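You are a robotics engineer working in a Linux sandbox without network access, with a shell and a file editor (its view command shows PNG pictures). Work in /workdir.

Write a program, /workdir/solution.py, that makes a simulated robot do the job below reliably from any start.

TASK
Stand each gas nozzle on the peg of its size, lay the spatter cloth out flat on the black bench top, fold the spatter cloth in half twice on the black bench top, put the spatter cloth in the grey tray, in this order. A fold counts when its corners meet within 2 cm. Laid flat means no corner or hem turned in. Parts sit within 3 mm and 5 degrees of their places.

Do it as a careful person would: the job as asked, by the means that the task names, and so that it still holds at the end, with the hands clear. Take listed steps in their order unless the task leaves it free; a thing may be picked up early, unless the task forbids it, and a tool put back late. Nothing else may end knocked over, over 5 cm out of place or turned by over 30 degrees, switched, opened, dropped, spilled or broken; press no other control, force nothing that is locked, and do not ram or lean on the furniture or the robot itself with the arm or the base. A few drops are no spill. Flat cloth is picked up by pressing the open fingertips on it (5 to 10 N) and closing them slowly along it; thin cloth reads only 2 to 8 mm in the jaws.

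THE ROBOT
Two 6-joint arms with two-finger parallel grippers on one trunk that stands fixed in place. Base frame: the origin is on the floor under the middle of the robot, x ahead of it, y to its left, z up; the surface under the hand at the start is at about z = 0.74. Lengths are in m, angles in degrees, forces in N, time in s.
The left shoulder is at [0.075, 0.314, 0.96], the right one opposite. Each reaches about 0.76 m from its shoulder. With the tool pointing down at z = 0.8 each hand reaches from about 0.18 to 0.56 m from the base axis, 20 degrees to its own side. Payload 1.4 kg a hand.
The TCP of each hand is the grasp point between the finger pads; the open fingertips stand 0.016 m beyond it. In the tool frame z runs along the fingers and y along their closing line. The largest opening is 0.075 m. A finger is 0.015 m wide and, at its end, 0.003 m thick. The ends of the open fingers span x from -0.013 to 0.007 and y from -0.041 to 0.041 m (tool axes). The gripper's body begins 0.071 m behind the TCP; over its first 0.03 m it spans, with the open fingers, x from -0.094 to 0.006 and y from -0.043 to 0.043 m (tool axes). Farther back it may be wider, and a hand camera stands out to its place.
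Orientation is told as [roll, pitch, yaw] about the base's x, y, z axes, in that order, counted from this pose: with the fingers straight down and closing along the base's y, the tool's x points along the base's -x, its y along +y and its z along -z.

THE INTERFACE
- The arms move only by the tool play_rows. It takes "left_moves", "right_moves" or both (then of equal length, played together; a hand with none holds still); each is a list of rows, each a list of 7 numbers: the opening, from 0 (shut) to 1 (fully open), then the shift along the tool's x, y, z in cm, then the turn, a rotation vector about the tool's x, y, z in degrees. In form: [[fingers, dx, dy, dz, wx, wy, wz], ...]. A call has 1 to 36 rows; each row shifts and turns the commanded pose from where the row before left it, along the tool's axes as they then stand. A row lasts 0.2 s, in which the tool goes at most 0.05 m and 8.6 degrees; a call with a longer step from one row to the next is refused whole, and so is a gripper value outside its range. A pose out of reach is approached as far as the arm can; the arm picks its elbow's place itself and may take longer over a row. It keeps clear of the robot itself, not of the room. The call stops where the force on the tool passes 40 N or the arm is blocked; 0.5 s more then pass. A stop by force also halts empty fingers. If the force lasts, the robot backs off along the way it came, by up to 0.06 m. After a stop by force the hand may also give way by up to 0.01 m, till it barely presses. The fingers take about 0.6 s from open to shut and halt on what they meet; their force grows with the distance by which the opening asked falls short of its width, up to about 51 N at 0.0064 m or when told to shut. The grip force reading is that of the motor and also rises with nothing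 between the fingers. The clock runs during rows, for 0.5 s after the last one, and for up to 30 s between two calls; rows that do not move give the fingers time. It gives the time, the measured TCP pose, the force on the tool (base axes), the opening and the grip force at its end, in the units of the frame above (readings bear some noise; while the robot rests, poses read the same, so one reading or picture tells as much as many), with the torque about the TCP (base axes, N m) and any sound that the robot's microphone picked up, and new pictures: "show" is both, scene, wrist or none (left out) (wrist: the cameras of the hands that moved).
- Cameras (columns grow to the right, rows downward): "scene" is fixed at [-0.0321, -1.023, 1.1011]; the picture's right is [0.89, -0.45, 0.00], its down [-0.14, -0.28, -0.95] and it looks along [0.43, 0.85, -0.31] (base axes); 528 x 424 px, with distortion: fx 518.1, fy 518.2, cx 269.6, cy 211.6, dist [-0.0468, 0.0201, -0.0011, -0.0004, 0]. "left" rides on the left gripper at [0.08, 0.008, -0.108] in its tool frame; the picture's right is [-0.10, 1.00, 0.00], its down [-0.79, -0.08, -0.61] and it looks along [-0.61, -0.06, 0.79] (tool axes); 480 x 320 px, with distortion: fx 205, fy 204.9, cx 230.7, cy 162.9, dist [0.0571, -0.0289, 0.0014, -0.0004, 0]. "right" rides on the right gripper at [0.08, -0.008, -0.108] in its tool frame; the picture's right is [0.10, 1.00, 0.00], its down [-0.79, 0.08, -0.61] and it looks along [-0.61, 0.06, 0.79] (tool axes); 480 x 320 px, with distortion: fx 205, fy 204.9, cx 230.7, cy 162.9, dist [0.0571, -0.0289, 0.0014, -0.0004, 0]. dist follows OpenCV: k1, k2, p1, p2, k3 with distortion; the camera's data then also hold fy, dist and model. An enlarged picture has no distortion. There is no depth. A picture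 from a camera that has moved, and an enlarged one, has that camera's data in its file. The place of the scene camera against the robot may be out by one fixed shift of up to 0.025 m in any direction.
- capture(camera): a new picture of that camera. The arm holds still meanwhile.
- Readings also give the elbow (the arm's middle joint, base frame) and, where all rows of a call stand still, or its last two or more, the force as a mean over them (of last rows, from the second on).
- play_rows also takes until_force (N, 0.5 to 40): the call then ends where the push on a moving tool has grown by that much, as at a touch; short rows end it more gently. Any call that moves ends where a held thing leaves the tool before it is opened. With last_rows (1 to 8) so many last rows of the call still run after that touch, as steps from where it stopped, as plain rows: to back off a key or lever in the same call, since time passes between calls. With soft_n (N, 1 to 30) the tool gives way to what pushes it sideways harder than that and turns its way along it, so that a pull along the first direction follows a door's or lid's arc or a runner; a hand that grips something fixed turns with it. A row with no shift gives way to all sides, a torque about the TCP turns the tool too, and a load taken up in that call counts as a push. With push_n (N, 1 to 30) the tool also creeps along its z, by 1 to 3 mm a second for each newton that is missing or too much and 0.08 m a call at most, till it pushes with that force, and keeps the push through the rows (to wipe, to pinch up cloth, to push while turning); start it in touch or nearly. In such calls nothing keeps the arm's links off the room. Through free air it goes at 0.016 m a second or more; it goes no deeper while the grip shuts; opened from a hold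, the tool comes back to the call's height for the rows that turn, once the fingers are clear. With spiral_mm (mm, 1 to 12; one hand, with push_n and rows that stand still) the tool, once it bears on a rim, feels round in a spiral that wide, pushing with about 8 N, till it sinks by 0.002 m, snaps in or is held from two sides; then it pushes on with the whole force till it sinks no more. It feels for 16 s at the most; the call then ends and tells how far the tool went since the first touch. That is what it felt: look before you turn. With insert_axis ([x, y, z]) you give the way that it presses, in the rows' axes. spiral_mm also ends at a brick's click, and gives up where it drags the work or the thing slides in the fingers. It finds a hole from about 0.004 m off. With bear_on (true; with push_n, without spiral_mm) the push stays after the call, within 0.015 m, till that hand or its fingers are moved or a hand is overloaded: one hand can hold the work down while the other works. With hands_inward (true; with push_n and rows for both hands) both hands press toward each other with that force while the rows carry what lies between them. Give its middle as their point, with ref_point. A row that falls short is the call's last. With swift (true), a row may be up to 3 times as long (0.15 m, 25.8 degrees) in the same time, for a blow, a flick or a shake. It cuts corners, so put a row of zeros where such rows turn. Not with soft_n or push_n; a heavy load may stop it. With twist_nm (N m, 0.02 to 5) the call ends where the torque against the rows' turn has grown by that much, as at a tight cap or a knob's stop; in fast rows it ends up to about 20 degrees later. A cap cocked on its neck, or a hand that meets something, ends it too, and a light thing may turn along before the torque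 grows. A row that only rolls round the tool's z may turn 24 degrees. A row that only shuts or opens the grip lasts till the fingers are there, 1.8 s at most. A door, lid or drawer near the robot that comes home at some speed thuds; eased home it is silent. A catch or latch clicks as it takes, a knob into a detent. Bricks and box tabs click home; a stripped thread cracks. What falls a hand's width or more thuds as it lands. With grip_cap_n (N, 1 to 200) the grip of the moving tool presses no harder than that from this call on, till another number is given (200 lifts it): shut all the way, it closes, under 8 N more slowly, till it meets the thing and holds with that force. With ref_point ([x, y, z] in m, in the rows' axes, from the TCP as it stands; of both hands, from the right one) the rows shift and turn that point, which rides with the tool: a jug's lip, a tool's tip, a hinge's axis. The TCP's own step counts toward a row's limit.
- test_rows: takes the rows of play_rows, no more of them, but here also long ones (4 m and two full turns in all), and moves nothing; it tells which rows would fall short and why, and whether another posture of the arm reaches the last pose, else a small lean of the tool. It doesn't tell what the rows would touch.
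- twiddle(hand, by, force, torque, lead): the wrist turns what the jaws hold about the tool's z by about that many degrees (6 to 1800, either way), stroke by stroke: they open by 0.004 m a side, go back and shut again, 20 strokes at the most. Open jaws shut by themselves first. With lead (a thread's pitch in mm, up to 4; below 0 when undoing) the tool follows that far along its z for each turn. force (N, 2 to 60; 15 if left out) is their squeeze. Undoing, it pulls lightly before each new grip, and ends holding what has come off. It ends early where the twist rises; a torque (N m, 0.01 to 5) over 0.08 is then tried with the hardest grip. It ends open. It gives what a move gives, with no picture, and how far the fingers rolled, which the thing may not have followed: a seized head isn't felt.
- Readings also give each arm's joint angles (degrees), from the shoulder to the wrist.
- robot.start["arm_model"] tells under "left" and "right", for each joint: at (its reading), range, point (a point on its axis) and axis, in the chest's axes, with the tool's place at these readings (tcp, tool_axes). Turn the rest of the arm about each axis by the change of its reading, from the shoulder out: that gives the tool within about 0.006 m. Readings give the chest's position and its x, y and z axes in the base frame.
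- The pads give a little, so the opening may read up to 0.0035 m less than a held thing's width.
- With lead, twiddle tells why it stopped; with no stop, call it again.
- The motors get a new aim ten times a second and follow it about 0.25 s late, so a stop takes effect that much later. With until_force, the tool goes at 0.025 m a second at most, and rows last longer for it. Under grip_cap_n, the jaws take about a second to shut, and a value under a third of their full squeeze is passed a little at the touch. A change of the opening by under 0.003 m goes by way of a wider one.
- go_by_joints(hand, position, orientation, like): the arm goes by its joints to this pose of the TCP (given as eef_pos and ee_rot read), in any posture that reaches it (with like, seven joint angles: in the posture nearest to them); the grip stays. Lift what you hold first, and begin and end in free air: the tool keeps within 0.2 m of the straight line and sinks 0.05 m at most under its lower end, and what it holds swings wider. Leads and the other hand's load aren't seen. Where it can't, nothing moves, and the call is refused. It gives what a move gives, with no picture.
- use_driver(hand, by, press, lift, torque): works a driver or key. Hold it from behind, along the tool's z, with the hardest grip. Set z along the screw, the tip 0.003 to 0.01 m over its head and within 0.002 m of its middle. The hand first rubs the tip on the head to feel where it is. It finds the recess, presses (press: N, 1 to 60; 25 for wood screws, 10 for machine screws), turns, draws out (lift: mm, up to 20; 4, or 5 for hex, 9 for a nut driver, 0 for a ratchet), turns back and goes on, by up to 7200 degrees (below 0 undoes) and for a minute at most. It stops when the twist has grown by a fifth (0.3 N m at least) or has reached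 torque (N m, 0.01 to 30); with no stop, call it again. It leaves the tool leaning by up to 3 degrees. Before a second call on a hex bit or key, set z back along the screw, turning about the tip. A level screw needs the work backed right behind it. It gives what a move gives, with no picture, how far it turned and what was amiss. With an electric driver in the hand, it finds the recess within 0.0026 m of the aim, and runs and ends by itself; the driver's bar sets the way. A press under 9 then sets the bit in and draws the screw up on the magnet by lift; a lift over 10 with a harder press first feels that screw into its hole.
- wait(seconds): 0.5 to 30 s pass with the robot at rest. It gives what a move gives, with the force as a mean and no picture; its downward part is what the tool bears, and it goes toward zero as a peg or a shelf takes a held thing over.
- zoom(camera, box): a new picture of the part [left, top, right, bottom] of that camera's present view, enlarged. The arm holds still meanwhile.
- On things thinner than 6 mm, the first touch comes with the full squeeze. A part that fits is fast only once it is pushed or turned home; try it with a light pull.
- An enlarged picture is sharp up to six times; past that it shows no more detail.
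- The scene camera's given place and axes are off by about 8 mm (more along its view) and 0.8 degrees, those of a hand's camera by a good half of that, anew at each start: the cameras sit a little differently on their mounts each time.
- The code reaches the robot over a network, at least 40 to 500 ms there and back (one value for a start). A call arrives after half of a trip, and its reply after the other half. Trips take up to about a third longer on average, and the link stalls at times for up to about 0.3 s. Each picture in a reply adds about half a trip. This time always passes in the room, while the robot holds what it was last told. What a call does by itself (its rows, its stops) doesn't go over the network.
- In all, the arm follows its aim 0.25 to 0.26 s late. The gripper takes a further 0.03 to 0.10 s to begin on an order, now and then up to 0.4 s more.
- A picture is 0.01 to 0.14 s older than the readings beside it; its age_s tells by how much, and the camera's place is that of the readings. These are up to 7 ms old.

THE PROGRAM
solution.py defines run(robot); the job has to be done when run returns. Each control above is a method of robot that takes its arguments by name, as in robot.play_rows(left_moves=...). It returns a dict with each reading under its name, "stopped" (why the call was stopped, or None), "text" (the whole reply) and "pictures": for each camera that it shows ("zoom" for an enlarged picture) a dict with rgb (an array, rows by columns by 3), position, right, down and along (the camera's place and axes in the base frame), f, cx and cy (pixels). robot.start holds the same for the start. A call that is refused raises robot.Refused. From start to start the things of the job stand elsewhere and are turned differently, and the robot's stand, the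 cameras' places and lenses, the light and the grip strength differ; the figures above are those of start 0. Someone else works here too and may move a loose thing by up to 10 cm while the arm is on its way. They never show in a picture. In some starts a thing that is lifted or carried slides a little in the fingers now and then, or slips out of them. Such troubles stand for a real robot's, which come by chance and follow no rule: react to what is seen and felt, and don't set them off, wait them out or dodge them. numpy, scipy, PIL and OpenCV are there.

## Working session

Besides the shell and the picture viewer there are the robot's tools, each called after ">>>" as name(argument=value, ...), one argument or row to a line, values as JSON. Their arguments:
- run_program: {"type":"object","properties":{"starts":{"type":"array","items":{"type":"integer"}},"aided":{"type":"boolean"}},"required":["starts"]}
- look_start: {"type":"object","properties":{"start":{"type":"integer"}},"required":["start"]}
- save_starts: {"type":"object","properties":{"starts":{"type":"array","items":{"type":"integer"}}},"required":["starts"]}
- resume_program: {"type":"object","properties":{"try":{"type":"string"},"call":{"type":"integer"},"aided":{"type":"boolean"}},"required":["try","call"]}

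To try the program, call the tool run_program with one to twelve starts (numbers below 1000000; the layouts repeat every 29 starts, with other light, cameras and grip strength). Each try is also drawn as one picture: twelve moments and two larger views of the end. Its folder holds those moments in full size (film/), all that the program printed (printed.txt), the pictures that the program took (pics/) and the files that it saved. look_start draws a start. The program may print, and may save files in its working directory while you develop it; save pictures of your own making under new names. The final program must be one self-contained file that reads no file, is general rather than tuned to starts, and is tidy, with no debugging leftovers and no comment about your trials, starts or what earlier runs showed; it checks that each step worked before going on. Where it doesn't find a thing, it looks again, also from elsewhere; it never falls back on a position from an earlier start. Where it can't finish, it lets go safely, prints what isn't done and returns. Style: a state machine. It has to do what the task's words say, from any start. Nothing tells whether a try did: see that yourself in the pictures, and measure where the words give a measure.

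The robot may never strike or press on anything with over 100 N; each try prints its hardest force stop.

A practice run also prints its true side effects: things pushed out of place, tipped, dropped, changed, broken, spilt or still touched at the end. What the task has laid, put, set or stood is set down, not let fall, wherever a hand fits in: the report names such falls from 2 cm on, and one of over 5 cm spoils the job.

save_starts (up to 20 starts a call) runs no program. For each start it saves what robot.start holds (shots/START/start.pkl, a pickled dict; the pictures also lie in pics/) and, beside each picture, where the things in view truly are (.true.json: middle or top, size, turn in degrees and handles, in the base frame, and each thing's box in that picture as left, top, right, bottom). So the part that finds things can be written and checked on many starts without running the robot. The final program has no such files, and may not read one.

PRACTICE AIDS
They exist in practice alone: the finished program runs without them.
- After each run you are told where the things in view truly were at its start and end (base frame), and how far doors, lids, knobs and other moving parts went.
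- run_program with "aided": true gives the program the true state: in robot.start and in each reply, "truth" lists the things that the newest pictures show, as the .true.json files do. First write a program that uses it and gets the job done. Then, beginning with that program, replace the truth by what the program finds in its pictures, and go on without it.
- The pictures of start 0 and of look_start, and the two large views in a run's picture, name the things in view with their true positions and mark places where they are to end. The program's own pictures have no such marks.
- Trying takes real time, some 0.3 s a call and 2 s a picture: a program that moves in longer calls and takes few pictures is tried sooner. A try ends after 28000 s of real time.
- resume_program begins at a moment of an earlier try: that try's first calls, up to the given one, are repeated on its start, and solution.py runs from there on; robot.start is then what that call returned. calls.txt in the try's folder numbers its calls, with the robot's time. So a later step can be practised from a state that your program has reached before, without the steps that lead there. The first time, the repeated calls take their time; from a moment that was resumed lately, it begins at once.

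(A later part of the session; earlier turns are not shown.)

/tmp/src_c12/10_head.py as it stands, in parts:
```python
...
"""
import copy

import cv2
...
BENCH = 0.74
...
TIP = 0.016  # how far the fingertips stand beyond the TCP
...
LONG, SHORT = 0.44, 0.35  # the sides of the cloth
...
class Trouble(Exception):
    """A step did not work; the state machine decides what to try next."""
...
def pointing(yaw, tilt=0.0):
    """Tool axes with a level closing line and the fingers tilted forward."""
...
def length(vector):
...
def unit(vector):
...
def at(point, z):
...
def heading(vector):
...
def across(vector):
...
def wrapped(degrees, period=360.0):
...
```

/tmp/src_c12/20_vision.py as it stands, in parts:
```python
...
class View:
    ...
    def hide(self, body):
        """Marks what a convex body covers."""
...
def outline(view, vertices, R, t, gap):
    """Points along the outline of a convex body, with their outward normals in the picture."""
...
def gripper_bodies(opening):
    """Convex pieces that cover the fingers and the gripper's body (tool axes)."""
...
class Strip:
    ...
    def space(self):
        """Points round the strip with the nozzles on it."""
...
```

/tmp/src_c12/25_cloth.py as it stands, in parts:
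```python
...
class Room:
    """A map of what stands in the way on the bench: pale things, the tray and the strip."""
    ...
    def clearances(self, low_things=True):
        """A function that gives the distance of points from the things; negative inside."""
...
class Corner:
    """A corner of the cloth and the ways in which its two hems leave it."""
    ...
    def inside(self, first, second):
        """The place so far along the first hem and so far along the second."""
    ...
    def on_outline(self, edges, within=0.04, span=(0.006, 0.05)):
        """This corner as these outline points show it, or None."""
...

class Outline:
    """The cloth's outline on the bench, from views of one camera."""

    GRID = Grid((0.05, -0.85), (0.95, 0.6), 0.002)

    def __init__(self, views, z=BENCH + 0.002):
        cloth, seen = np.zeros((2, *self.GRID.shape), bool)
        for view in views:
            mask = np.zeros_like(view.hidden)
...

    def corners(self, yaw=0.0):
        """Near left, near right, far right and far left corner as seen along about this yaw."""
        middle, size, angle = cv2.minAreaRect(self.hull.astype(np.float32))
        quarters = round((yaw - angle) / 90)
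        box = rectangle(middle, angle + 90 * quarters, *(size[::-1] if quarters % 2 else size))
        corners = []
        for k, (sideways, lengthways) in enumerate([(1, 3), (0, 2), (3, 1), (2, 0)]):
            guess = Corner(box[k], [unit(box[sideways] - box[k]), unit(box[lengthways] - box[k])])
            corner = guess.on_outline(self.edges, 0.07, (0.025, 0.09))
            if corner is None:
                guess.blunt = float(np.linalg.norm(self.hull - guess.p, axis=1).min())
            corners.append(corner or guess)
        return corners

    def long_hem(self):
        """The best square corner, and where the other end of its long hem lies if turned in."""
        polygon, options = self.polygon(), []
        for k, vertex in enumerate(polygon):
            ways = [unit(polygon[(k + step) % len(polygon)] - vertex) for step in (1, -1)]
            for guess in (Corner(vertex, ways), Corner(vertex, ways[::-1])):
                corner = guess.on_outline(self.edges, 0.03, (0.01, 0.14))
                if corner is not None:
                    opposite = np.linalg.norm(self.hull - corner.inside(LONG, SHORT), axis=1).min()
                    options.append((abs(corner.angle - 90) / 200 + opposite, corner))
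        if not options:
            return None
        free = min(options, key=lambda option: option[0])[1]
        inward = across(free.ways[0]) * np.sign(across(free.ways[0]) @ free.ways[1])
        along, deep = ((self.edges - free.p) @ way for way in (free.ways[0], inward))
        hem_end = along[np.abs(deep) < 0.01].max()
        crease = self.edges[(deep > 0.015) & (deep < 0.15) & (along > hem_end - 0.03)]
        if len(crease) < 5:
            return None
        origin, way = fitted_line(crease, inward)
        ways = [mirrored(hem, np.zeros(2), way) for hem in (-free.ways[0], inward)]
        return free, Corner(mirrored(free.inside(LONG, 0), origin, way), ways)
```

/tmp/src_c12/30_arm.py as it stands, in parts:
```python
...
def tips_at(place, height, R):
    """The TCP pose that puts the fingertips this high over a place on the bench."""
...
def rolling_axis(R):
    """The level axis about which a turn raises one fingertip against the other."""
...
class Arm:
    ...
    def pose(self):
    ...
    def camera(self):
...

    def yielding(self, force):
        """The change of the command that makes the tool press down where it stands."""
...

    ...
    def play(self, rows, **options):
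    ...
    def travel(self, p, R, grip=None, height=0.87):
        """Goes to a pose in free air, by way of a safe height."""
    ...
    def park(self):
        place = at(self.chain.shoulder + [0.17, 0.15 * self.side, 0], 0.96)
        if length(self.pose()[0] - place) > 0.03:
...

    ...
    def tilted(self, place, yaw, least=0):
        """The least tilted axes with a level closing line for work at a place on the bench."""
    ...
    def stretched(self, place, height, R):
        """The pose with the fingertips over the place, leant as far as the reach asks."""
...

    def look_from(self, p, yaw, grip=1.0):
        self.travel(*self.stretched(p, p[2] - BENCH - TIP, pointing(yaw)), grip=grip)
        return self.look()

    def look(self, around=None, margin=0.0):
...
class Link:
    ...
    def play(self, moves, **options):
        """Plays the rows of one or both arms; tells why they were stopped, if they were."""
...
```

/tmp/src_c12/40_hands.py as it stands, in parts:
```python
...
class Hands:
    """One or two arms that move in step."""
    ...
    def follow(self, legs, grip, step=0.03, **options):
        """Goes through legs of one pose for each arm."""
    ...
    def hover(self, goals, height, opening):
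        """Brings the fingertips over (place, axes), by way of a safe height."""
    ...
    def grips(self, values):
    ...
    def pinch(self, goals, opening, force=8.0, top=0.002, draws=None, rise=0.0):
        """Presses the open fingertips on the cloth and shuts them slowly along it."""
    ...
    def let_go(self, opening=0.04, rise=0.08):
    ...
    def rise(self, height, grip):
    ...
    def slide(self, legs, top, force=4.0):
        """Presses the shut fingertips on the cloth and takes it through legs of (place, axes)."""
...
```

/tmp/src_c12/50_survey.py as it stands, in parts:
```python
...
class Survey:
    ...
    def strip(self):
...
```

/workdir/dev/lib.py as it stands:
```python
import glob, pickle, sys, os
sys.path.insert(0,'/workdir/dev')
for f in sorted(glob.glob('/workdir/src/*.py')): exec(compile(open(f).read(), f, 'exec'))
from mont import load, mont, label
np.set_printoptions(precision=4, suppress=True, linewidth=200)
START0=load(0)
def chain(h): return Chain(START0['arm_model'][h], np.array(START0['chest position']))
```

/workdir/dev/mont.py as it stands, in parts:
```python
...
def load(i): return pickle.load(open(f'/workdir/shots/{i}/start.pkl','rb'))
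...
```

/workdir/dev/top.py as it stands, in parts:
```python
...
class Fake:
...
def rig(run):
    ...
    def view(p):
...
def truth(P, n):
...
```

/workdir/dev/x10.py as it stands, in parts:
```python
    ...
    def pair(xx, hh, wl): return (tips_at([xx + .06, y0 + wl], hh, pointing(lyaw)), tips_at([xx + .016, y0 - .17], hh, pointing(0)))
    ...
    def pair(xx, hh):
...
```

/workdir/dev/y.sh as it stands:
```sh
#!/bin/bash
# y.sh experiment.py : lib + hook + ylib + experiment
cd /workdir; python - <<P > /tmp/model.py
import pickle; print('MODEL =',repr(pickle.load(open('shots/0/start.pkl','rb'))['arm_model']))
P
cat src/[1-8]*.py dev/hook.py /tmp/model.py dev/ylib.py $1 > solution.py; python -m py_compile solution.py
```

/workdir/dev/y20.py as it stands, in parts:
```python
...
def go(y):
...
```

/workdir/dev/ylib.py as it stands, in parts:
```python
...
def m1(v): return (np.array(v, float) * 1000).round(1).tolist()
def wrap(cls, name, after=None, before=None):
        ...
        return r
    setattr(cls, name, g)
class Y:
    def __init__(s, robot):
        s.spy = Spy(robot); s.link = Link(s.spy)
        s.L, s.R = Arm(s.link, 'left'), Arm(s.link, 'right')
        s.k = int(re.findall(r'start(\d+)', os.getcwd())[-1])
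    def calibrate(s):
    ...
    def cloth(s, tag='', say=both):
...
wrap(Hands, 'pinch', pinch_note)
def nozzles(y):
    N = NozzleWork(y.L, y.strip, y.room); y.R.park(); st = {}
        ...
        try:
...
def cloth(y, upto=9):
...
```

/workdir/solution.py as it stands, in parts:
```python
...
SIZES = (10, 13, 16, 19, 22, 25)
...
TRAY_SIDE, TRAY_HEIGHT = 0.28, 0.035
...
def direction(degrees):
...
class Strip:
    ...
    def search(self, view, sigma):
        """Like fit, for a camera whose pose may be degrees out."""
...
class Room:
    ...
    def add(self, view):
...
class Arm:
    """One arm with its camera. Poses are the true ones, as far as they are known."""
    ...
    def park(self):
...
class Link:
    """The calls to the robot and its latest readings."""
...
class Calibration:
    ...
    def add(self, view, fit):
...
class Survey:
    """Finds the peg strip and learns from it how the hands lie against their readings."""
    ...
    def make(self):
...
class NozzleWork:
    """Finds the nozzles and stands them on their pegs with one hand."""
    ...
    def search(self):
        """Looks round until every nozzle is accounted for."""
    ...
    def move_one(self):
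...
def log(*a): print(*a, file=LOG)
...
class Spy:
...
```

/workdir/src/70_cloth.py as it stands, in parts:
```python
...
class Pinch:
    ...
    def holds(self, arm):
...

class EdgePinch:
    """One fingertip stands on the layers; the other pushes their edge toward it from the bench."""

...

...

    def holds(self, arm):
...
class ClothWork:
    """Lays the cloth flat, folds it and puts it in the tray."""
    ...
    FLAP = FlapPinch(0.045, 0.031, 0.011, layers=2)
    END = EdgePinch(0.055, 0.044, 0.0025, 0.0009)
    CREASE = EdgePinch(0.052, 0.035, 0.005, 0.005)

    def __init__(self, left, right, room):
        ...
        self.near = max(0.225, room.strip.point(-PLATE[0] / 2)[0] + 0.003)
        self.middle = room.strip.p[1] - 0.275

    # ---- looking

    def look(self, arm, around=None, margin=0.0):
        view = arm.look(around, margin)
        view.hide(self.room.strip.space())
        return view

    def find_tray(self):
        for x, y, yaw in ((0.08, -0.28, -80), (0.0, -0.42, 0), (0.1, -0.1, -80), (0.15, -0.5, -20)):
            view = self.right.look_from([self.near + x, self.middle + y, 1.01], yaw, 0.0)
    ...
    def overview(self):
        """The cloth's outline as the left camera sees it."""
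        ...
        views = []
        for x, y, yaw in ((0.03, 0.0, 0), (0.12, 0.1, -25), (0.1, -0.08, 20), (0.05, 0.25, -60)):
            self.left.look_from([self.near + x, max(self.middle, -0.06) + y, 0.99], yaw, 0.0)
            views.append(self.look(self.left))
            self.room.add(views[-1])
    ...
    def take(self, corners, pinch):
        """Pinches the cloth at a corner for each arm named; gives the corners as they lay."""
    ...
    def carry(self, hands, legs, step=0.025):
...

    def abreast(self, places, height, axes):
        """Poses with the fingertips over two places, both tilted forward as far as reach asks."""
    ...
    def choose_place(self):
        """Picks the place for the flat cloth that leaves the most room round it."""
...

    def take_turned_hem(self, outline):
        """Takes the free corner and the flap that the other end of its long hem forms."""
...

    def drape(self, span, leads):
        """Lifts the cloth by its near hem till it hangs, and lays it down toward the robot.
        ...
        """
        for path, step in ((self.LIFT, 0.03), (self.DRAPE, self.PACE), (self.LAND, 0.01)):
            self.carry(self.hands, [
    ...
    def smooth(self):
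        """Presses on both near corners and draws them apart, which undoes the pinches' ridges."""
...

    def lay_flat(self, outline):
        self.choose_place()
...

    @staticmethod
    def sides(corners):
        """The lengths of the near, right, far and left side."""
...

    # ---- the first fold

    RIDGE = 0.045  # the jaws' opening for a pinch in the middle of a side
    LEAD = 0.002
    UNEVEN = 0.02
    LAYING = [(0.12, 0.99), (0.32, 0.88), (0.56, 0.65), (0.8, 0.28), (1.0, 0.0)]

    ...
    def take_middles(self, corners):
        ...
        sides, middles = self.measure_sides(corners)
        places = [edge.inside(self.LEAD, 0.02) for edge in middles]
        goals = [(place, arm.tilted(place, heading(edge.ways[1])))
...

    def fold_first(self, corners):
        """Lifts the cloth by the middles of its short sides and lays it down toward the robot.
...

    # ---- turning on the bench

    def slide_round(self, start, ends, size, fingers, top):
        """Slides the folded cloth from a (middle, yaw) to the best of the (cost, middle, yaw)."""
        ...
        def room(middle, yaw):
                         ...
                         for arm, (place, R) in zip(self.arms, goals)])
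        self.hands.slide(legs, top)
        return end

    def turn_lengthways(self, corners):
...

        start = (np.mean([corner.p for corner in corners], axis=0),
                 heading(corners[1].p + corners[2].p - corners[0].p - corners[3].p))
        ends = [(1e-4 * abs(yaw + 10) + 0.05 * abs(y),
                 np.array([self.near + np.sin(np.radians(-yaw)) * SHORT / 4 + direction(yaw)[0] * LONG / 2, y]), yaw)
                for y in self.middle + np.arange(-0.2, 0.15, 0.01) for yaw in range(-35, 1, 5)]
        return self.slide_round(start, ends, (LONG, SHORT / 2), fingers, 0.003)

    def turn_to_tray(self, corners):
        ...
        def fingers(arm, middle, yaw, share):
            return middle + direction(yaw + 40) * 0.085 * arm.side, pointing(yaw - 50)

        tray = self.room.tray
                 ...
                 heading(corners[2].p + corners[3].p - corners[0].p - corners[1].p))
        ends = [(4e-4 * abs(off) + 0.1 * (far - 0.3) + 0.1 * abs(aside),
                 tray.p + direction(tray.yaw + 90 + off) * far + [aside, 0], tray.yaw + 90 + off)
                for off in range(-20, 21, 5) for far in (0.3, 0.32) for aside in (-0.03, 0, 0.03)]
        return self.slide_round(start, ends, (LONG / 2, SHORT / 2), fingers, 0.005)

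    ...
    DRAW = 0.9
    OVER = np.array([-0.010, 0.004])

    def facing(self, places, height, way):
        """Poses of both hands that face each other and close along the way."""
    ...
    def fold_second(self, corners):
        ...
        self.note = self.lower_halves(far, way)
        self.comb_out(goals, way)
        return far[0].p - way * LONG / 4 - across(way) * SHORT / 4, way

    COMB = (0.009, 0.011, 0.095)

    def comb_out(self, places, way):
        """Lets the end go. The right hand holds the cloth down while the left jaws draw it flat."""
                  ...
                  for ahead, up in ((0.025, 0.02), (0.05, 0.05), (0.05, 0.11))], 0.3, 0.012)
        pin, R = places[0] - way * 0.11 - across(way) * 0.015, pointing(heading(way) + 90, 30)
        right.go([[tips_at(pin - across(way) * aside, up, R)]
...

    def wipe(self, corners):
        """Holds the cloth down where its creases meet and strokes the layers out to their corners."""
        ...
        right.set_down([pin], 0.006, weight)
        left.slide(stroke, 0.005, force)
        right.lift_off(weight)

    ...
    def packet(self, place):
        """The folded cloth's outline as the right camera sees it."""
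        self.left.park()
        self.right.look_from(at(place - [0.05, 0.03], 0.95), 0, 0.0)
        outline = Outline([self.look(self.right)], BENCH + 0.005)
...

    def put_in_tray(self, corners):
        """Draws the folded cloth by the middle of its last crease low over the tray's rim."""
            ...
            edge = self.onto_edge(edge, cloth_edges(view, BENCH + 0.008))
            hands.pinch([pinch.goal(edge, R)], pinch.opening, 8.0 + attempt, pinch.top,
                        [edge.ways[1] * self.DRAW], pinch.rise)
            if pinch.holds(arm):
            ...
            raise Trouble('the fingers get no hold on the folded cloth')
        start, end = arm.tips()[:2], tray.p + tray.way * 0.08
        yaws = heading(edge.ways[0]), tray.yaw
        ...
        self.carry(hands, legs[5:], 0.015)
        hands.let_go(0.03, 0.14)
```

```bash
cd /workdir; python - <<'E'
p='src/25_cloth.py'; s=open(p).read()
s=s.replace('''    def long_hem(self):
        """The best square corner''','''    def vertex_pairs(self, least, most):
        """Pairs of the outline's vertices so far apart, as corners of a hem that would join them."""
        polygon, middle = self.polygon(), self.hull.mean(0)
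        for first, second in itertools.combinations(polygon, 2):
            if least < length(second - first) < most:
                way = unit(second - first)
                inward = across(way) * np.sign(across(way) @ (middle - first))
                yield Corner(first, [way, inward]), Corner(second, [-way, inward])

    def whole_hems(self):
        """The long hems that lie out with both their corners, each with a measure of its flaws."""
        hems = []
        for guesses in self.vertex_pairs(LONG - 0.07, LONG + 0.04):
            ends = [guess.on_outline(self.edges, 0.03, (0.01, 0.07)) for guess in guesses]
            if None in ends or ((self.hull - guesses[0].p) @ guesses[0].ways[1]).min() < -0.04:
                continue
            skew = max(abs(wrapped(heading(way) - heading(guessed)))
                       for end, guess in zip(ends, guesses) for way, guessed in zip(end.ways, guess.ways))
            flaw = (max(0.0, LONG - length(ends[0].p - ends[1].p)) + skew / 1500
                    + max(end.blunt for end in ends))
            if skew < 30 and flaw < 0.08:
                hems.append((flaw, sorted(ends, key=lambda end: -end.p[1])))
        return hems

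    def turned_hem(self):
        """The best square corner''')
open(p,'w').write(s)
p='src/10_head.py'; s=open(p).read()
s=s.replace("import copy\n","import collections\nimport copy\nimport itertools\n"); open(p,'w').write(s)
p='src/30_arm.py'; s=open(p).read()
s=s.replace("[0.17, 0.15 * self.side, 0]","[0.17, 0.18 * self.side, 0]")
s=s.replace('''    def yielding(self, force):''','''    def bodies(self):
        """Convex pieces that cover the gripper and its camera."""
        p, R = self.pose()
        wrist = np.array(list(itertools.product((-0.1, 0.11), (-0.06, 0.06), (-0.06, -0.2))))
        return [body @ R.T + p for body in gripper_bodies(self.width) + [wrist]]

    def yielding(self, force):''')
open(p,'w').write(s)

p='src/70_cloth.py'; s=open(p).read()
def sub(a,b,new):
    global s
    i=s.index(a); j=s.index(b,i); s=s[:i]+new+s[j:]
s=s.replace('''class EdgePinch:''','''class BlindPinch(Pinch):
    """For a place that is no true corner."""

    def find(self, view, guess):
        return guess


class EdgePinch:''')
s=s.replace('''    END = EdgePinch(0.055, 0.044, 0.0025, 0.0009)
    CREASE = EdgePinch(0.052, 0.035, 0.005, 0.005)
''','''    TIP = BlindPinch(0.045, 0.035, 0.0)
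    END = EdgePinch(0.055, 0.044, 0.0025, 0.0009)
    CREASE = EdgePinch(0.058, 0.042, 0.005, 0.002)
''')
s=s.replace('''        self.middle = room.strip.p[1] - 0.275
''','''        self.middle = room.strip.p[1] - 0.275
        self.near_hem_tried = False
        self.leads = {left: 0.002, right: 0.002}  # of the pinch for the first fold past a side's middle
''')
s=s.replace('''        view.hide(self.room.strip.space())
        return view
''','''        view.hide(self.room.strip.space())
        for body in (self.left if arm is self.right else self.right).bodies():
            view.hide(body)
        return view
''')
s=s.replace("((0.03, 0.0, 0), (0.12, 0.1, -25)","((0.0, 0.0, 0), (0.12, 0.1, -25)")
s=s.replace('''            self.left.look_from([self.near + x, max(self.middle, -0.06) + y, 0.99], yaw, 0.0)
''','''            self.left.reach_out([self.near + x, max(self.middle, -0.06) + y, 0.99], yaw, 0.0)
''')
s=s.replace("self.right.look_from(at(place - [0.05, 0.03], 0.95), 0, 0.0)","self.right.reach_out(at(place - [0.05, 0.03], 0.95), 0, 0.0)")
s=s.replace('''    def abreast(self, places, height, axes):''','''    def put_down(self):
        """Lays whatever cloth the hands hold on the bench and takes them off it."""
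        clearance = self.room.clearances()
        holding = [arm for arm in self.arms if arm.grip == 0 and arm.width > 0.0004]
        if holding:
            tips = [arm.tips() for arm in holding]
            back = np.clip(min(tip[0] for tip in tips) - self.near, 0, tips[0][2] - BENCH)
            places = [tip[:2] - [back, 0] for tip in tips]
            Hands(*holding).follow([[
                tips_at(place, 0.012 if clearance([place])[0] > 0.03 else 0.045, arm.pose()[1])
                for arm, place in zip(holding, places)]], 0.0, 0.015)
            Hands(*holding).let_go()
        for arm in self.arms:
            if arm.tips()[2] < BENCH + 0.06:
                Hands(arm).rise(0.08, arm.grip)

    def abreast(self, places, height, axes):''')
sub("    def take_turned_hem(","    def drape(",'''    def take_turned_hem(self, free, flap):
        """Takes the free corner and the flap that the other end of its long hem forms."""
        flap = Corner(flap.p, flap.ways[::-1])
        first, second = self.arms if flap.p[1] > free.p[1] else self.arms[::-1]
        self.take({first: flap}, self.FLAP)
        place, R = first.tips(), first.pose()[1]
        aside = first.stretched(free.inside(0.32, 0.08), 0.12, pointing(heading(rolling_axis(R)) / 2))
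        self.carry(Hands(first), [[tips_at(place, 0.045, R)], [aside]], 0.02)
        self.take({second: free}, self.HEM)
        Hands(second).rise(0.06, 0.0)
        return 0.362, [self.TURNED * (arm is first) for arm in self.arms]

    def take_hem(self, ends, pinch):
        self.take(zip(self.arms, ends), pinch)
        span = min(0.372, length(self.left.tips() - self.right.tips()) + 0.005)
        return span, [self.TURNED * (end.ways[1][0] < 0) for end in ends]

    def widest_tips(self, outline):
        """Two tips of the outline, far apart and in reach, each with its way inward."""
        pairs = [sorted(pair, key=lambda end: -end.p[1]) for pair in outline.vertex_pairs(0.13, LONG)]
        if not pairs:
            raise Trouble('the cloth lies in a heap')
        ends = max(pairs, key=lambda pair: pair[0].p[1] - pair[1].p[1] - 0.3 * max(end.p[0] for end in pair))
        return [Corner(end.p, [unit(outline.hull.mean(0) - end.p), end.ways[1]]) for end in ends]

    TURNED = 0.04  # how much sooner a hand lands that holds the hem turned over
    # ahead of the near hem's place, height, narrowing of the span
    LIFT = [(0.12, 0.2, 0.0), (0.24, 0.34, 0.0), (0.35, 0.34, 0.0)]
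    DRAPE = [(0.355, 0.27, 0.0), (0.29, 0.235, 0.0), (0.2, 0.175, 0.0), (0.11, 0.11, 0.0), (-0.005, 0.035, 0.0)]
    LAND = [(0.013, 0.009, 0.02)]

''')
s=s.replace("(self.DRAPE, self.PACE)","(self.DRAPE, 0.022)")
sub("    def lay_flat(","    @staticmethod\n    def sides",'''    def lay_flat(self, outline, unfold=False):
        """One pass of hanging the cloth by a long hem and laying it down; the near hem is tried first."""
        self.choose_place()
        dislike = -1.0 if unfold else 0.012 if self.near_hem_tried else 0.1
        hems = [(flaw + dislike * (ends[0].ways[1][0] < 0), ends) for flaw, ends in outline.whole_hems()]
        turned = outline.turned_hem()
        self.near_hem_tried = False
        if hems:
            span, leads = self.take_hem(min(hems, key=lambda hem: hem[0])[1], self.HEM)
            self.near_hem_tried = not any(leads)
        elif turned and self.seek_flaps:
            self.seek_flaps = False
            span, leads = self.take_turned_hem(*turned)
        else:
            span, leads = self.take_hem(self.widest_tips(outline), self.TIP)
        self.seek_flaps = True
        self.drape(span, leads)
        if self.near_hem_tried:
            self.smooth()

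''')
s=s.replace("        self.near_hem_tried = False\n        self.leads","        self.near_hem_tried, self.seek_flaps = False, True\n        self.leads")
s=s.replace("    LEAD = 0.002\n    UNEVEN = 0.02\n","")
sub("        places = [edge.inside(self.LEAD","    def fold_first",'''        places = [edge.inside(self.leads[arm], 0.02) for arm, edge in zip(self.arms, middles)]
        goals = {arm: (place, arm.tilted(place, heading(edge.ways[1])))
                 for arm, place, edge in zip(self.arms, places, middles)}
        todo = list(self.arms)
        for attempt in range(3):
            Hands(*todo).hover([goals[arm] for arm in todo], 0.06, self.RIDGE)
            Hands(*todo).pinch([goals[arm] for arm in todo], self.RIDGE, 8.0 + attempt, 0.0015)
            todo = [arm for arm in todo if not self.HEM.holds(arm)]
            if not todo:
                break
            Hands(*todo).let_go(self.RIDGE, 0.04)
        self.carry(self.hands, [[tips_at(place, 0.04, R) for place, R in goals.values()]], 0.015)
        self.note = imbalances = [self.imbalance(arm, sides[arm]) or 0.0 for arm in self.arms]
        if np.abs(imbalances).max() > 0.02:
            for arm, imbalance in zip(self.arms, imbalances):
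                self.leads[arm] -= 0.18 * imbalance
            raise Trouble('the cloth is not held at its middle')
        return places

''')
s=s.replace('''    # ---- turning on the bench
''','''    def is_halved(self, corners):
        """Whether the outline, seen from the crease, is that of the cloth with its corners met."""
        near, right, far, left = self.sides(corners) - np.array([LONG, SHORT / 2] * 2)
        return (max(abs(left), abs(right)) < 0.017 and abs(left + right) < 0.022
                and abs(near) < 0.025 and -0.02 < far < 0.035)

    # ---- turning on the bench
''')
s=s.replace("pointing(yaw - 50)\n","pointing(np.clip(yaw - 50, -50, 55))\n")
s=s.replace("np.array([-0.010, 0.004])","np.array([-0.008, 0.010])")
s=s.replace("places[0] - way * 0.11 - across(way) * 0.015","places[0] - way * 0.125 - across(way) * 0.035")
s=s.replace("        self.comb_out(goals, way)\n","        (self.comb_out if self.COMB else self.shed)(goals, way)\n")
s=s.replace('''    COMB = (0.009''','''    def shed(self, places, way):
        """Opens the jaws and draws them forward off the end, which lays it out."""
        self.hands.play(self.hands.grips([0.1, 0.2, 0.3, 0.3]))
        self.hands.go([self.facing(places + way * ahead, up, way)
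                       for ahead, up in ((0.025, 0.016), (0.05, 0.02), (0.07, 0.05), (0.05, 0.11))], 0.3, 0.01)

    COMB = (0.009''')
s=s.replace("        left.slide(stroke, 0.005, force)\n","        for _ in range(strokes):\n            left.slide(stroke, 0.005, force)\n").replace("def wipe(self, corners):","def wipe(self, corners, strokes=2):")
s=s.replace("tray.p + tray.way * 0.08","tray.p + tray.way * 0.09").replace("hands.let_go(0.03, 0.14)","hands.let_go(0.026, 0.14)").replace("pinch.opening, 8.0 + attempt, pinch.top,\n                        [edge","pinch.opening, 10.0 + attempt, pinch.top,\n                        [edge")
open(p,'w').write(s)
p='src/30_arm.py'; s=open(p).read()
s=s.replace('''    def look_from(self, p, yaw, grip=1.0):
        self.travel(*self.stretched(p, p[2] - BENCH - TIP, pointing(yaw)), grip=grip)
        return self.look()
''','''    def reach_out(self, p, yaw, grip=1.0):
        self.travel(*self.stretched(p, p[2] - BENCH - TIP, pointing(yaw)), grip=grip)

    def look_from(self, p, yaw, grip=1.0):
        self.reach_out(p, yaw, grip)
        return self.look()
''')
open(p,'w').write(s)
E
cat dev/top.py | head -40
```

```text
# top.py out cols run=#n,n ... : rectified views with true corners
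import sys; exec(open('/workdir/dev/lib.py').read())
import re
class Fake:
    def __init__(s, P): s.P = P; s.start = dict(START0, **P[0]['state']); s.start['arm_model'] = START0['arm_model']
def rig(run):
    P = pickle.load(open(f'/workdir/runs/{run}/log.pkl', 'rb')); k = int(run.split('start')[-1])
    cal = glob.glob(f'/workdir/runs/{run}/cal.pkl') or sorted(glob.glob(f'/workdir/runs/*_start{k}/cal.pkl'))
    cal = pickle.load(open(cal[-1], 'rb')); link = Link(Fake(P)); arms = {}
    for h, off, sh in (('left', cal[0], cal[1]), ('right', cal[2], cal[3])):
        p = next(p for p in P if p['cam'] == h and p['box'] is None); link.reading = p['state']; link.picture = lambda *a, p=p: p
        arms[h] = Arm(link, h); arms[h].offsets, arms[h].shift = off, sh
    def view(p):
        link.reading = p['state']; link.picture = lambda *a: p
        return arms[p['cam']].look()
    return P, view, arms, Strip(*cal[4])
def truth(P, n):
    for p in sorted(P, key=lambda p: abs(p['n'] - n + .1)):
        for t in p['truth'] or []:
            if 'own_corners' in t: return np.array(t['own_corners'])
if __name__ == '__main__':
    ims = []
    for a in sys.argv[3:]:
        run, sel = a.split('='); P, view, _, _ = rig(run)
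        for p in P:
            if p['n'] in map(int, sel[1:].split(',')) and p['cam'] != 'scene':
                v = view(p); K = truth(P, p['n']); y0 = round(K[1, 1] - .23, 2)
                g = Grid((.26, y0), (.68, y0 + .3), .001); im, seen = v.from_above(v.rgb, g, .745); im = im.copy(); im[~seen] //= 4
                for x in np.arange(.3, .68, .05): im[int(g.cell([[x, 0]])[0][0]), ::4] = 255
                for i, q in enumerate(K): cv2.circle(im, tuple(g.cell(q[None, :2])[0][::-1].round().astype(int).tolist()), 3, [(255,0,0),(0,255,0),(0,255,255),(255,0,255)][i], -1)
                ims.append(label(np.ascontiguousarray(im[::-1, ::-1]), f"{run.split('start')[-1]} #{p['n']} {p['cam'][0]}"))
    mont(ims, int(sys.argv[2]), f'/workdir/view/{sys.argv[1]}.png', 1)
```

```bash
cd /workdir; cat > dev/hemtest.py <<'E'
import sys; sys.argv=sys.argv[:1]+sys.argv[1:]; __name__='x'; exec(open('/workdir/dev/top.py').read())
mm=lambda v:(np.array(v,float)*1000).round().astype(int).tolist()
for run in sys.argv[1:]:
    P,view,arms,strip=rig(run); group=[]
    for p in P[2:]:
        if p['cam']=='left' and p['box'] is None and p['state']['left_eef_pos'][2]>.96:
            v=view(p); v.hide(strip.space())
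            for b in arms['right'].bodies(): v.hide(b)
            group.append(v)
        elif p['cam']=='scene' and group:
            O=Outline(group); K=truth(P,p['n']); group=[]
            if not O.found or O.area<.06: continue
            sh=mm([length((K[i]-K[i-3])[:2])-[LONG,SHORT][i%2] for i in range(4)])
            H=O.whole_hems()
            print(run[-7:],p['n'],sh,round(O.area/LONG/SHORT,2),int(O.whole),[('F' if e[0].ways[1][0]<0 else 'N',mm(f),mm([np.linalg.norm(K[:,:2]-q.p,axis=1).min() for q in e])) for f,e in H])
E
python dev/hemtest.py 076_start{1,3,6,10,14,17} 069_start21 2>&1 | sed 's/, /,/g'
```

```text
_start1 10 [-226,-217,-24,-28] 0.6 1 []
_start1 58 [-21,-3,-2,2] 1.07 1 [('F',11,[5,11]),('N',24,[6,2])]
_start1 110 [-1,0,-3,5] 1.1 1 [('F',10,[6,10]),('N',5,[4,1])]
_start1 156 [-1,-340,0,-341] 0.56 1 [('F',12,[123,302]),('N',8,[93,387])]
_start1 187 [-262,-339,-253,-349] 0.6 1 [('N',6,[182,290]),('N',5,[183,290])]
_start3 10 [-226,-217,-24,-28] 0.59 1 []
_start3 46 [-49,-5,-6,-124] 0.93 1 [('F',9,[5,14]),('N',22,[68,12])]
_start3 64 [-49,-5,-6,-124] 0.92 1 [('F',9,[4,13]),('N',22,[67,13])]
_start3 82 [-49,-5,-6,-124] 0.92 1 [('F',11,[4,12]),('N',22,[68,12])]
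_start3 100 [-49,-5,-6,-124] 0.92 1 [('F',8,[5,13]),('N',21,[68,11])]
_start6 10 [-226,-217,-24,-28] 0.57 1 []
_start6 53 [-24,-43,-2,2] 1.02 1 [('F',7,[3,11]),('N',62,[8,33])]
_start6 103 [-99,-45,-24,0] 1.01 1 [('F',40,[3,29]),('N',72,[9,52])]
_start6 148 [-95,-32,-28,3] 1.0 1 [('F',39,[3,32]),('N',66,[9,44])]
_start6 192 [-97,-37,-74,2] 0.99 1 [('F',44,[4,40]),('N',75,[9,63])]
start10 10 [-227,-217,-25,-28] 0.58 1 []
start10 52 [-25,-24,-7,4] 1.06 1 [('F',8,[4,19]),('N',60,[3,15])]
start10 101 [-1,0,-4,4] 1.1 1 [('F',8,[2,12]),('N',13,[7,3])]
start10 140 [-2,-86,-2,-54] 0.91 1 [('F',8,[2,12]),('N',14,[4,3])]
start10 184 [-2,-1,-3,4] 1.09 1 [('F',9,[3,12]),('N',15,[9,3])]
start10 214 [-6,-78,-2,-58] 0.89 1 [('F',9,[4,13]),('N',13,[4,6])]
start10 259 [-2,-1,-4,4] 1.09 1 [('F',7,[3,12]),('N',16,[2,3])]
start10 308 [-8,-338,-9,-336] 0.57 1 [('F',8,[121,404]),('N',8,[69,406])]
start10 339 [-269,-339,-258,-345] 0.53 0 [('F',5,[23,248])]
start14 10 [-226,-217,-24,-28] 0.57 1 []
start14 50 [-20,-6,0,-2] 1.03 1 [('F',13,[13,3]),('N',31,[9,11])]
start14 106 [-2,-8,-2,-20] 1.05 1 [('F',7,[10,12]),('N',18,[16,10])]
start14 177 [0,4,-3,4] 1.09 1 [('F',6,[11,11]),('N',8,[11,10])]
start14 221 [-4,-339,-4,-340] 0.56 1 [('F',12,[188,334]),('N',8,[93,352])]
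start14 251 [-267,-339,-261,-341] 0.59 1 [('F',8,[113,159]),('F',8,[113,159]),('N',22,[205,251])]
start17 10 [-226,-217,-24,-27] 0.59 1 []
start17 57 [-29,-41,-6,-38] 0.95 1 [('F',6,[4,9]),('N',40,[14,7]),('N',39,[14,7])]
start17 108 [-2,3,-4,5] 1.09 1 [('F',7,[4,10]),('N',5,[4,6])]
start17 132 [-2,3,-4,5] 1.09 1 [('F',9,[5,9]),('N',5,[5,6])]
start17 156 [-2,3,-4,5] 1.09 1 [('F',5,[4,9]),('N',4,[4,6])]
start21 32 [-121,-83,-304,-261] 0.58 1 []
start21 73 [-43,-82,-170,-69] 0.55 1 []
start21 100 [-43,-82,-170,-69] 0.55 1 []
start21 127 [-43,-82,-170,-69] 0.56 1 []
start21 144 [-43,-82,-170,-69] 0.56 1 []
```

```bash
cd /workdir; python - <<'E'
import glob,json,numpy as np
for k in sorted(map(int,[d.split('/')[1] for d in glob.glob('shots/*')])):
    for f in glob.glob(f'shots/{k}/pics/*.true.json'):
        T=json.load(open(f)); T=T if isinstance(T,list) else T.get('things',T)
        c=[t for t in T if 'own_corners' in t]
        if c:
            K=np.array(c[0]['own_corners']); s=[int(1000*np.linalg.norm((K[i]-K[i-3])[:2])) for i in range(4)]
            print(k,s,(K[1,:2]*1000).round().astype(int),round(np.degrees(np.arctan2(*(K[3]-K[1])[1::-1]))),end=' | '); break
E
python dev/pk.py a 4 1 069_start21=0:12
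```

```text
0 [213, 133, 415, 322] [ 379 -282] 54 | 1 [214, 133, 415, 322] [ 306 -185] 58 | 2 [213, 132, 415, 322] [ 294 -241] 59 | 3 [213, 132, 416, 321] [ 394 -148] 60 | 4 [214, 133, 416, 322] [ 203 -169] 54 | 5 [214, 133, 416, 322] [ 306 -252] 49 | 6 [213, 133, 415, 321] [ 279 -116] 46 | 7 [213, 132, 419, 325] [ 269 -274] 52 | 8 [214, 132, 415, 321] [ 284 -142] 46 | 9 [213, 132, 415, 322] [ 340 -159] 53 | 10 [213, 132, 415, 321] [ 267 -236] 44 | 11 [214, 133, 415, 321] [ 336 -285] 46 | 12 [214, 133, 416, 322] [ 383 -316] 60 | 13 [214, 132, 419, 323] [330 -95] 45 | 14 [214, 132, 416, 321] [ 187 -177] 48 | 15 [218, 137, 415, 320] [ 214 -270] 56 | 16 [213, 133, 416, 322] [ 323 -178] 57 | 17 [213, 132, 416, 322] [ 246 -255] 48 | 18 [213, 133, 415, 322] [ 289 -205] 45 | 19 [214, 133, 416, 321] [ 265 -169] 41 | 20 [213, 133, 415, 322] [ 271 -222] 42 | 21 [214, 137, 417, 324] [351 -58] 45 | 22 [214, 133, 415, 321] [ 247 -192] 48 | 23 [213, 133, 415, 321] [ 308 -156] 57 | 24 [213, 132, 415, 321] [ 352 -252] 51 | 25 [214, 133, 415, 321] [ 208 -241] 39 | 26 [213, 133, 414, 321] [ 232 -305] 48 | 27 [214, 133, 416, 322] [ 308 -349] 54 | 28 [219, 138, 414, 319] [ 397 -228] 65 | 
```

```bash
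cd /workdir; python - <<'E'
p='src/25_cloth.py'; s=open(p).read()
s=s.replace('''    def corners(self, yaw=0.0):''','''    def lengthways(self, yaw):
        """The heading of the outline's longer axis, as near as may be to this yaw."""
        _, size, angle = cv2.minAreaRect(self.hull.astype(np.float32))
        return yaw + wrapped(angle + 90 * (size[1] > size[0]) - yaw, 180)

    def corners(self, yaw=0.0):''')
s=s.replace('''class Outline:''','''def middle_and_yaw(corners):
    """Of the cloth with these corners; the yaw is that from its near side to its far side."""
    places = np.array([corner.p for corner in corners])
    return places.mean(0), heading(places[2:].sum(0) - places[:2].sum(0))


def side_lengths(corners):
    """Of the near, right, far and left side."""
    return np.array([length(corners[k].p - corners[k - 3].p) for k in range(4)])


class Outline:''')
open(p,'w').write(s)
p='src/70_cloth.py'; s=open(p).read()
def sub(a,b,new):
    global s
    i=s.index(a); j=s.index(b,i); s=s[:i]+new+s[j:]
sub("    @staticmethod\n    def sides","    # ---- the first fold",'''    @staticmethod
    def is_flat(corners):
        return (np.all(np.abs(side_lengths(corners) - [LONG, SHORT] * 2 - 0.007) < 0.019)
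                and max(corner.blunt for corner in corners) < 0.012)

''')
sub("    def is_halved","    # ---- turning on",'''    @staticmethod
    def is_halved(corners, slack=1.0):
        """Whether the outline, seen along the crease, is that of the cloth with its corners met."""
        near, crease, far, hems = (side_lengths(corners) - [SHORT / 2, LONG] * 2) / slack
        return (max(abs(near), abs(far)) < 0.017 and abs(near + far) < 0.022
                and abs(crease) < 0.025 and -0.02 < hems < 0.035)

''')
sub("        start = (np.mean([corner.p for corner in corners], axis=0),\n                 heading(corners[1].p + corners[2].p","        ends = [(1e-4","")
sub("        start = (np.mean([corner.p for corner in corners], axis=0),\n                 heading(corners[2].p","        ends = [(4e-4","")
s=s.replace("self.slide_round(start, ends, (LONG, SHORT / 2)","self.slide_round(middle_and_yaw(corners), ends, (LONG, SHORT / 2)").replace("self.slide_round(start, ends, (LONG / 2","self.slide_round(middle_and_yaw(corners), ends, (LONG / 2")
s=s.replace("        self.hands.slide(legs, top)\n        return end\n","        self.hands.slide(legs, top)\n        return end[0]\n")
s=s.replace("        return self.slide_round(middle_and_yaw(corners), ends, (LONG, SHORT","        self.slide_round(middle_and_yaw(corners), ends, (LONG, SHORT")
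s=s.replace("across(way) * SHORT / 4, way\n","across(way) * SHORT / 4\n")
sub("    def lay_flat(","        turned = outline.turned_hem()",'''    def lay_flat(self, outline, open_side=None):
        """One pass of hanging the cloth by a long hem and laying it down.

        The near hem is tried first; of a folded cloth, the hem on its open side is taken.
        """
        self.choose_place()
        liked = np.array([-0.006 if self.near_hem_tried else -0.05, 0]) if open_side is None else open_side
        hems = [(flaw + ends[0].ways[1] @ liked, ends) for flaw, ends in outline.whole_hems()]
''')
s=s.replace('''    def put_in_tray(self''','''    @staticmethod
    def is_quartered(corners, slack=1.0):
        lengths = side_lengths(corners) - [SHORT / 2 + 0.005, LONG / 2 + 0.008] * 2
        return np.abs(lengths).max() < 0.025 * slack

    def faces_tray(self, corners):
        middle, yaw = middle_and_yaw(corners)
        tray = self.room.tray
        return abs(yaw - 90 - tray.yaw) < 32 and abs((middle - tray.p) @ across(tray.way)) < 0.08

    def is_in_tray(self):
        """Whether the whole outline of the cloth is seen inside the tray's rim."""
        tray = self.room.tray
        self.right.reach_out(at(tray.p - [0.08, 0], 0.98), 0, 0.0)
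        outline = Outline([self.look(self.right)], BENCH + 0.015)
        if not outline.found:
            raise Trouble('the cloth is not to be seen')
        self.note = np.abs((outline.hull - tray.p) @ np.array([tray.way, across(tray.way)]).T).max()
        return self.note < TRAY_SIDE / 2 + 0.012

    def put_in_tray(self''')
open(p,'w').write(s)
E
cat > src/90_job.py <<'E'


# ---------------------------------------------------------------- the job

class Job:
    """The state machine. A state does one step or check and gives the next state."""

    STEPS = ('stand the nozzles on their pegs', 'lay the cloth flat', 'fold the cloth once',
             'fold the cloth twice', 'put the cloth in the tray')

    def __init__(self, robot):
        link = Link(robot)
        self.left, self.right = Arm(link, 'left'), Arm(link, 'right')
        self.troubles = (Trouble, robot.Refused)
        self.nozzles = self.cloth = self.outline = self.corners = self.place = None
        self.done = 0  # of the steps
        # how often a state may be entered, and the state that follows trouble in it
        self.rules = {
            self.survey: (3, self.survey),
            self.find_nozzles: (12, self.find_nozzles),
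            self.move_nozzle: (20, self.find_nozzles),
            self.find_tray: (2, self.find_tray),
            self.check_flat: (14, self.check_flat),
            self.lay_flat: (12, self.check_flat),
            self.fold_first: (5, self.check_flat),
            self.check_halved: (12, self.check_halved),
            self.unfold: (3, self.check_flat),
            self.turn_lengthways: (5, self.check_halved),
            self.fold_second: (4, self.check_halved),
            self.wipe: (4, self.check_quartered),
            self.check_quartered: (12, self.check_quartered),
            self.turn_to_tray: (3, self.check_quartered),
            self.put_in_tray: (3, self.check_quartered),
            self.check_tray: (3, self.check_tray),
        }

    def run(self, state):
        visits = collections.Counter()
        while state is not None and visits[state] < self.rules[state][0]:
            visits[state] += 1
            try:
                state = state()
            except self.troubles as trouble:
                print(f'{state.__name__}: {trouble}')
                self.free_hands()
                state = self.rules[state][1]
        self.free_hands()
        for arm in (self.left, self.right):
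            arm.park()
        if self.done < len(self.STEPS):
            print('Not done:', '; '.join(self.STEPS[self.done:]))

    def free_hands(self):
        work = self.cloth or self.nozzles
        if work is not None:
            work.put_down()

    # ---- the nozzles

    def survey(self):
        survey = Survey(self.left, self.right)
        if not survey.make():
            raise Trouble('the peg strip is not seen well enough')
        self.right.park()
        self.nozzles = NozzleWork(self.left, survey.strip, Room(survey.strip))
        return self.find_nozzles

    def find_nozzles(self):
        self.nozzles.search()
        if len(self.nozzles.seated) == len(SIZES):
            self.done = 1
            return self.find_tray
        if not self.nozzles.loose:
            raise Trouble('a nozzle is not to be seen')
        return self.move_nozzle

    def move_nozzle(self):
        self.nozzles.move_one()
        return self.move_nozzle if self.nozzles.loose else self.find_nozzles

    # ---- the cloth

    def find_tray(self):
        self.left.park()
        self.cloth = ClothWork(self.left, self.right, self.nozzles.room)
        self.cloth.find_tray()
        return self.check_flat

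    def check_flat(self):
        self.outline = self.cloth.overview()
        self.corners = self.outline.corners()
        self.done = 2 if self.cloth.is_flat(self.corners) else 1
        return self.fold_first if self.done == 2 else self.lay_flat

    def lay_flat(self):
        self.cloth.lay_flat(self.outline)
        return self.check_flat

    def fold_first(self):
        self.cloth.fold_first(self.corners)
        return self.check_halved

    def check_halved(self):
        self.outline = self.cloth.overview()
        yaw = self.outline.lengthways(-45)
        self.corners = self.outline.corners(yaw)
        if not self.cloth.is_halved(self.corners, 2.0 if self.done == 3 else 1.0):
            return self.unfold
        self.done = 3
        return self.turn_lengthways if yaw < -45 else self.fold_second

    def unfold(self):
        self.cloth.lay_flat(self.outline, across(direction(middle_and_yaw(self.corners)[1])))
        return self.check_flat

    def turn_lengthways(self):
        self.cloth.turn_lengthways(self.corners)
        return self.check_halved

    def fold_second(self):
        self.place = self.cloth.fold_second(self.corners)
        return self.wipe

    def look_at_packet(self):
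        outline = self.cloth.packet(self.place)
        self.corners = outline.corners(outline.lengthways(40))
        self.place = middle_and_yaw(self.corners)[0]

    def wipe(self):
        self.look_at_packet()
        self.cloth.wipe(self.corners)
        return self.check_quartered

    def check_quartered(self):
        self.look_at_packet()
        if self.done < 4 and not self.cloth.is_quartered(self.corners, 1.5):
            return self.wipe
        self.done = 4
        return self.put_in_tray if self.cloth.faces_tray(self.corners) else self.turn_to_tray

    def turn_to_tray(self):
        self.place = self.cloth.turn_to_tray(self.corners)
        return self.check_quartered

    def put_in_tray(self):
        self.cloth.put_in_tray(self.corners)
        return self.check_tray

    def check_tray(self):
        if self.cloth.is_in_tray():
            self.done = 5


def run(robot):
    job = Job(robot)
    job.run(job.survey)
E
cat > dev/yj.py <<'E'
# the Job with true states logged
def cs(v): return str(v).replace(', ', ',')
def K(tag=''): return y.cloth(tag, log)
def short(k): return cs(mm(np.array([length((k[i] - k[i-3])[:2]) for i in range(4)]) - [LONG, SHORT] * 2))
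def rel(k, way):
    k = k.copy(); k[:, :2] = k[:, :2] @ np.array([way, across(way)]).T; return k
def g1(k): return cs(mm(k[0, :2] - k[3, :2])) + cs(mm(k[1, :2] - k[2, :2]))
def g2(k):
    k = rel(k, direction(middle_and_yaw(J.corners)[1] + getattr(J, 'off', 0))); o = k[1] * [1, 1, 0] + [0, 0, .74]
    return f'M{max(mm([length(a-b) for a in k for b in k]))} ' + ''.join(cs(mm(k[i] - o)) for i in (0, 3, 2))
PW = []
def setup(y):
    global J, both
    old = both
    def both(*a): (log if ' pinch' in str(a[0]) else old)(*a)
    wrap(Hands, 'pinch', lambda h, r, *a, **k: PW.append('/'.join(str(m1(arm.width)) for arm in h.arms)))
    def say(t):
        both(f'#{y.spy.n}', t, *PW); PW.clear()
    def seen(c): return cs(mm(side_lengths(c))) + f'b{max(mm([q.blunt for q in c]))}'
    def flat(j, r):
        k = K('flat')
        if y.spy.n > 40: say(f'L{short(k)} s{seen(j.corners)} x{cs(mm(k[:2, 0] - j.cloth.near))}{mm(k[2:, 0].mean() - j.cloth.near)}')
    wrap(Job, 'check_flat', flat)
    def half(j, r):
        k = K('half'); log('  seen', seen(j.corners))
        if r != j.fold_second: say(f'f1 {g1(k)} imb{cs(mm(j.cloth.note))} s{seen(j.corners)} {r.__name__[:6]}')
    wrap(Job, 'check_halved', half)
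    wrap(Job, 'fold_second', lambda j, r: say(f'f2 y{round(middle_and_yaw(j.corners)[1])} ' + g2(K('f2'))))
    def slid(h, r, *a, **k):
        if h.arms == (y.L,): y.L.look([at(J.corners[3].p, BENCH)], .05); say(' w ' + g2(K('wiped')))
    wrap(Hands, 'slide', slid)
    def held(w, *a): y.L.look(); K('held')
    wrap(ClothWork, 'comb_out', before=held); wrap(ClothWork, 'shed', before=held)
    def quart(j, r):
        k = K('q'); log('  seen', seen(j.corners))
        if r != j.turn_to_tray: say(f'q {g2(k)} s{seen(j.corners)} {r.__name__[:6]}')
    wrap(Job, 'check_quartered', quart)
    def tray(j, r):
        k = K('tray'); t = j.cloth.room.tray; say(f'tray {g2(k)} out{mm(np.abs((k[:, :2] - t.p) @ np.array([t.way, across(t.way)]).T).max())} seen{mm(j.cloth.note)}')
    wrap(Job, 'check_tray', tray)
    J = Job(y.spy); y.L, y.R, y.link = J.left, J.right, J.left.link
    wrap(Job, 'free_hands', before=lambda j: log(f'#{y.spy.n} FREE', traceback.format_exc()))
    y.calibrate(); J.nozzles = NozzleWork(y.L, y.strip, y.room)
    return J
E
cat > dev/y21.py <<'E'
exec(open('/workdir/dev/yj.py').read())
STARTS = [1,2,3,5,6,10,14,16,17,21,24,28]
def go(y):
    i = STARTS.index(y.k); J = setup(y)
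    if i % 2: ClothWork.COMB = None
    if i // 2 % 2: ClothWork.END = EdgePinch(0.042, 0.031, 0.002, 0.0009)
    both('shed' if i % 2 else 'comb', ClothWork.END.bite)
    J.done = 1; J.rules[J.lay_flat] = (6, J.check_flat); J.rules[J.unfold] = (1, J.check_flat); J.rules[J.wipe] = (2, J.check_quartered)
    J.run(J.find_tray)
E
sed -i 's/src\/\[1-8\]/src\/[1-9]/' dev/y.sh; sed -i 's/^        link = Link(robot)$/        link = Link(robot)/' src/90_job.py
python - <<'E'
p='/workdir/dev/ylib.py'; s=open(p).read()
s=s.replace("s.spy = Spy(robot); s.link = Link(s.spy)\n        s.L, s.R = Arm(s.link, 'left'), Arm(s.link, 'right')","s.spy = Spy(robot)")
s=s[:s.index("def nozzles(y):")]
open(p,'w').write(s)
E
dev/y.sh dev/y21.py; python -m pyflakes solution.py 2>/dev/null | grep -v "redefinition\|'y'\|'J'\|imported" | head; grep -n "self.sides\|PACE\|long_hem\|self.LEAD" solution.py
```

```text
(no output)
```

```bash
cd /workdir; sed -i 's/^    setattr(cls, name, g)/    g.__name__ = name; setattr(cls, name, g)/' dev/ylib.py; cat > dev/lint.py <<'E'
import ast,sys,builtins,re
src=open(sys.argv[1]).read(); t=ast.parse(src)
defs=set(dir(builtins)); attrs=set()
for n in ast.walk(t):
    if isinstance(n,(ast.FunctionDef,ast.ClassDef)): defs.add(n.name); attrs.add(n.name)
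    elif isinstance(n,ast.Name) and isinstance(n.ctx,ast.Store): defs.add(n.id); attrs.add(n.id)
    elif isinstance(n,ast.arg): defs.add(n.arg)
    elif isinstance(n,ast.alias): defs.add((n.asname or n.name).split('.')[0])
    elif isinstance(n,ast.ExceptHandler) and n.name: defs.add(n.name)
    elif isinstance(n,ast.Attribute) and isinstance(n.ctx,ast.Store): attrs.add(n.attr)
import numpy as np
attrs|=set(dir(np.zeros(1))+dir([])+dir({})+dir('')+dir(set())+['as_matrix','as_rotvec','Refused','start','play_rows','capture','zoom','wait'])
used=set()
for n in ast.walk(t):
    if isinstance(n,ast.Name): 
        if n.id not in defs: print('name',n.id,n.lineno)
        if isinstance(n.ctx,ast.Load): used.add(n.id)
    if isinstance(n,ast.Attribute):
        if isinstance(n.ctx,ast.Load): used.add(n.attr)
        b=n
        while isinstance(b,ast.Attribute): b=b.value
        if n.attr not in attrs and not (isinstance(b,ast.Name) and b.id in ('np','cv2','Rotation','itertools','collections','copy','glob','re','os','pickle','time','traceback')): print('attr',n.attr,n.lineno)
# locals used in a function but bound only elsewhere
import symtable
top={s.get_name() for s in symtable.symtable(src,'x','exec').get_symbols() if s.is_assigned() or s.is_imported() or s.is_declared_global()}|set(dir(builtins))
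def walk(tb):
    for s in tb.get_symbols():
        if s.is_global() and s.is_referenced() and s.get_name() not in top: print('global',s.get_name(),tb.get_name())
    for c in tb.get_children(): walk(c)
walk(symtable.symtable(src,'x','exec'))
if len(sys.argv)>2:
    print('unused',sorted({n.name for n in ast.walk(t) if isinstance(n,(ast.FunctionDef,ast.ClassDef))}-used), sorted({n.attr for n in ast.walk(t) if isinstance(n,ast.Attribute) and isinstance(n.ctx,ast.Store)}-used))
E
dev/y.sh dev/y21.py; python dev/lint.py solution.py u; sed -n '/def lay_flat(self, outline/,/def is_flat/p' src/70_cloth.py
```

```text
attr read 2368
name setup 2371
attr L 2346
attr L 2344
attr L 2344
attr L 2347
attr L 2347
global setup go
unused ['__getattr__', '__init__', 'calibrate', 'draw_strip'] ['part_hits', 'sat']
    def lay_flat(self, outline, open_side=None):
        """One pass of hanging the cloth by a long hem and laying it down.

        The near hem is tried first; of a folded cloth, the hem on its open side is taken.
        """
        self.choose_place()
        liked = np.array([-0.006 if self.near_hem_tried else -0.05, 0]) if open_side is None else open_side
        hems = [(flaw + ends[0].ways[1] @ liked, ends) for flaw, ends in outline.whole_hems()]
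        turned = outline.turned_hem()
        self.near_hem_tried = False
        if hems:
            span, leads = self.take_hem(min(hems, key=lambda hem: hem[0])[1], self.HEM)
            self.near_hem_tried = not any(leads)
        elif turned and self.seek_flaps:
            self.seek_flaps = False
            span, leads = self.take_turned_hem(*turned)
        else:
            span, leads = self.take_hem(self.widest_tips(outline), self.TIP)
        self.seek_flaps = True
        self.drape(span, leads)
        if self.near_hem_tried:
            self.smooth()

    @staticmethod
    def is_flat(corners):
```

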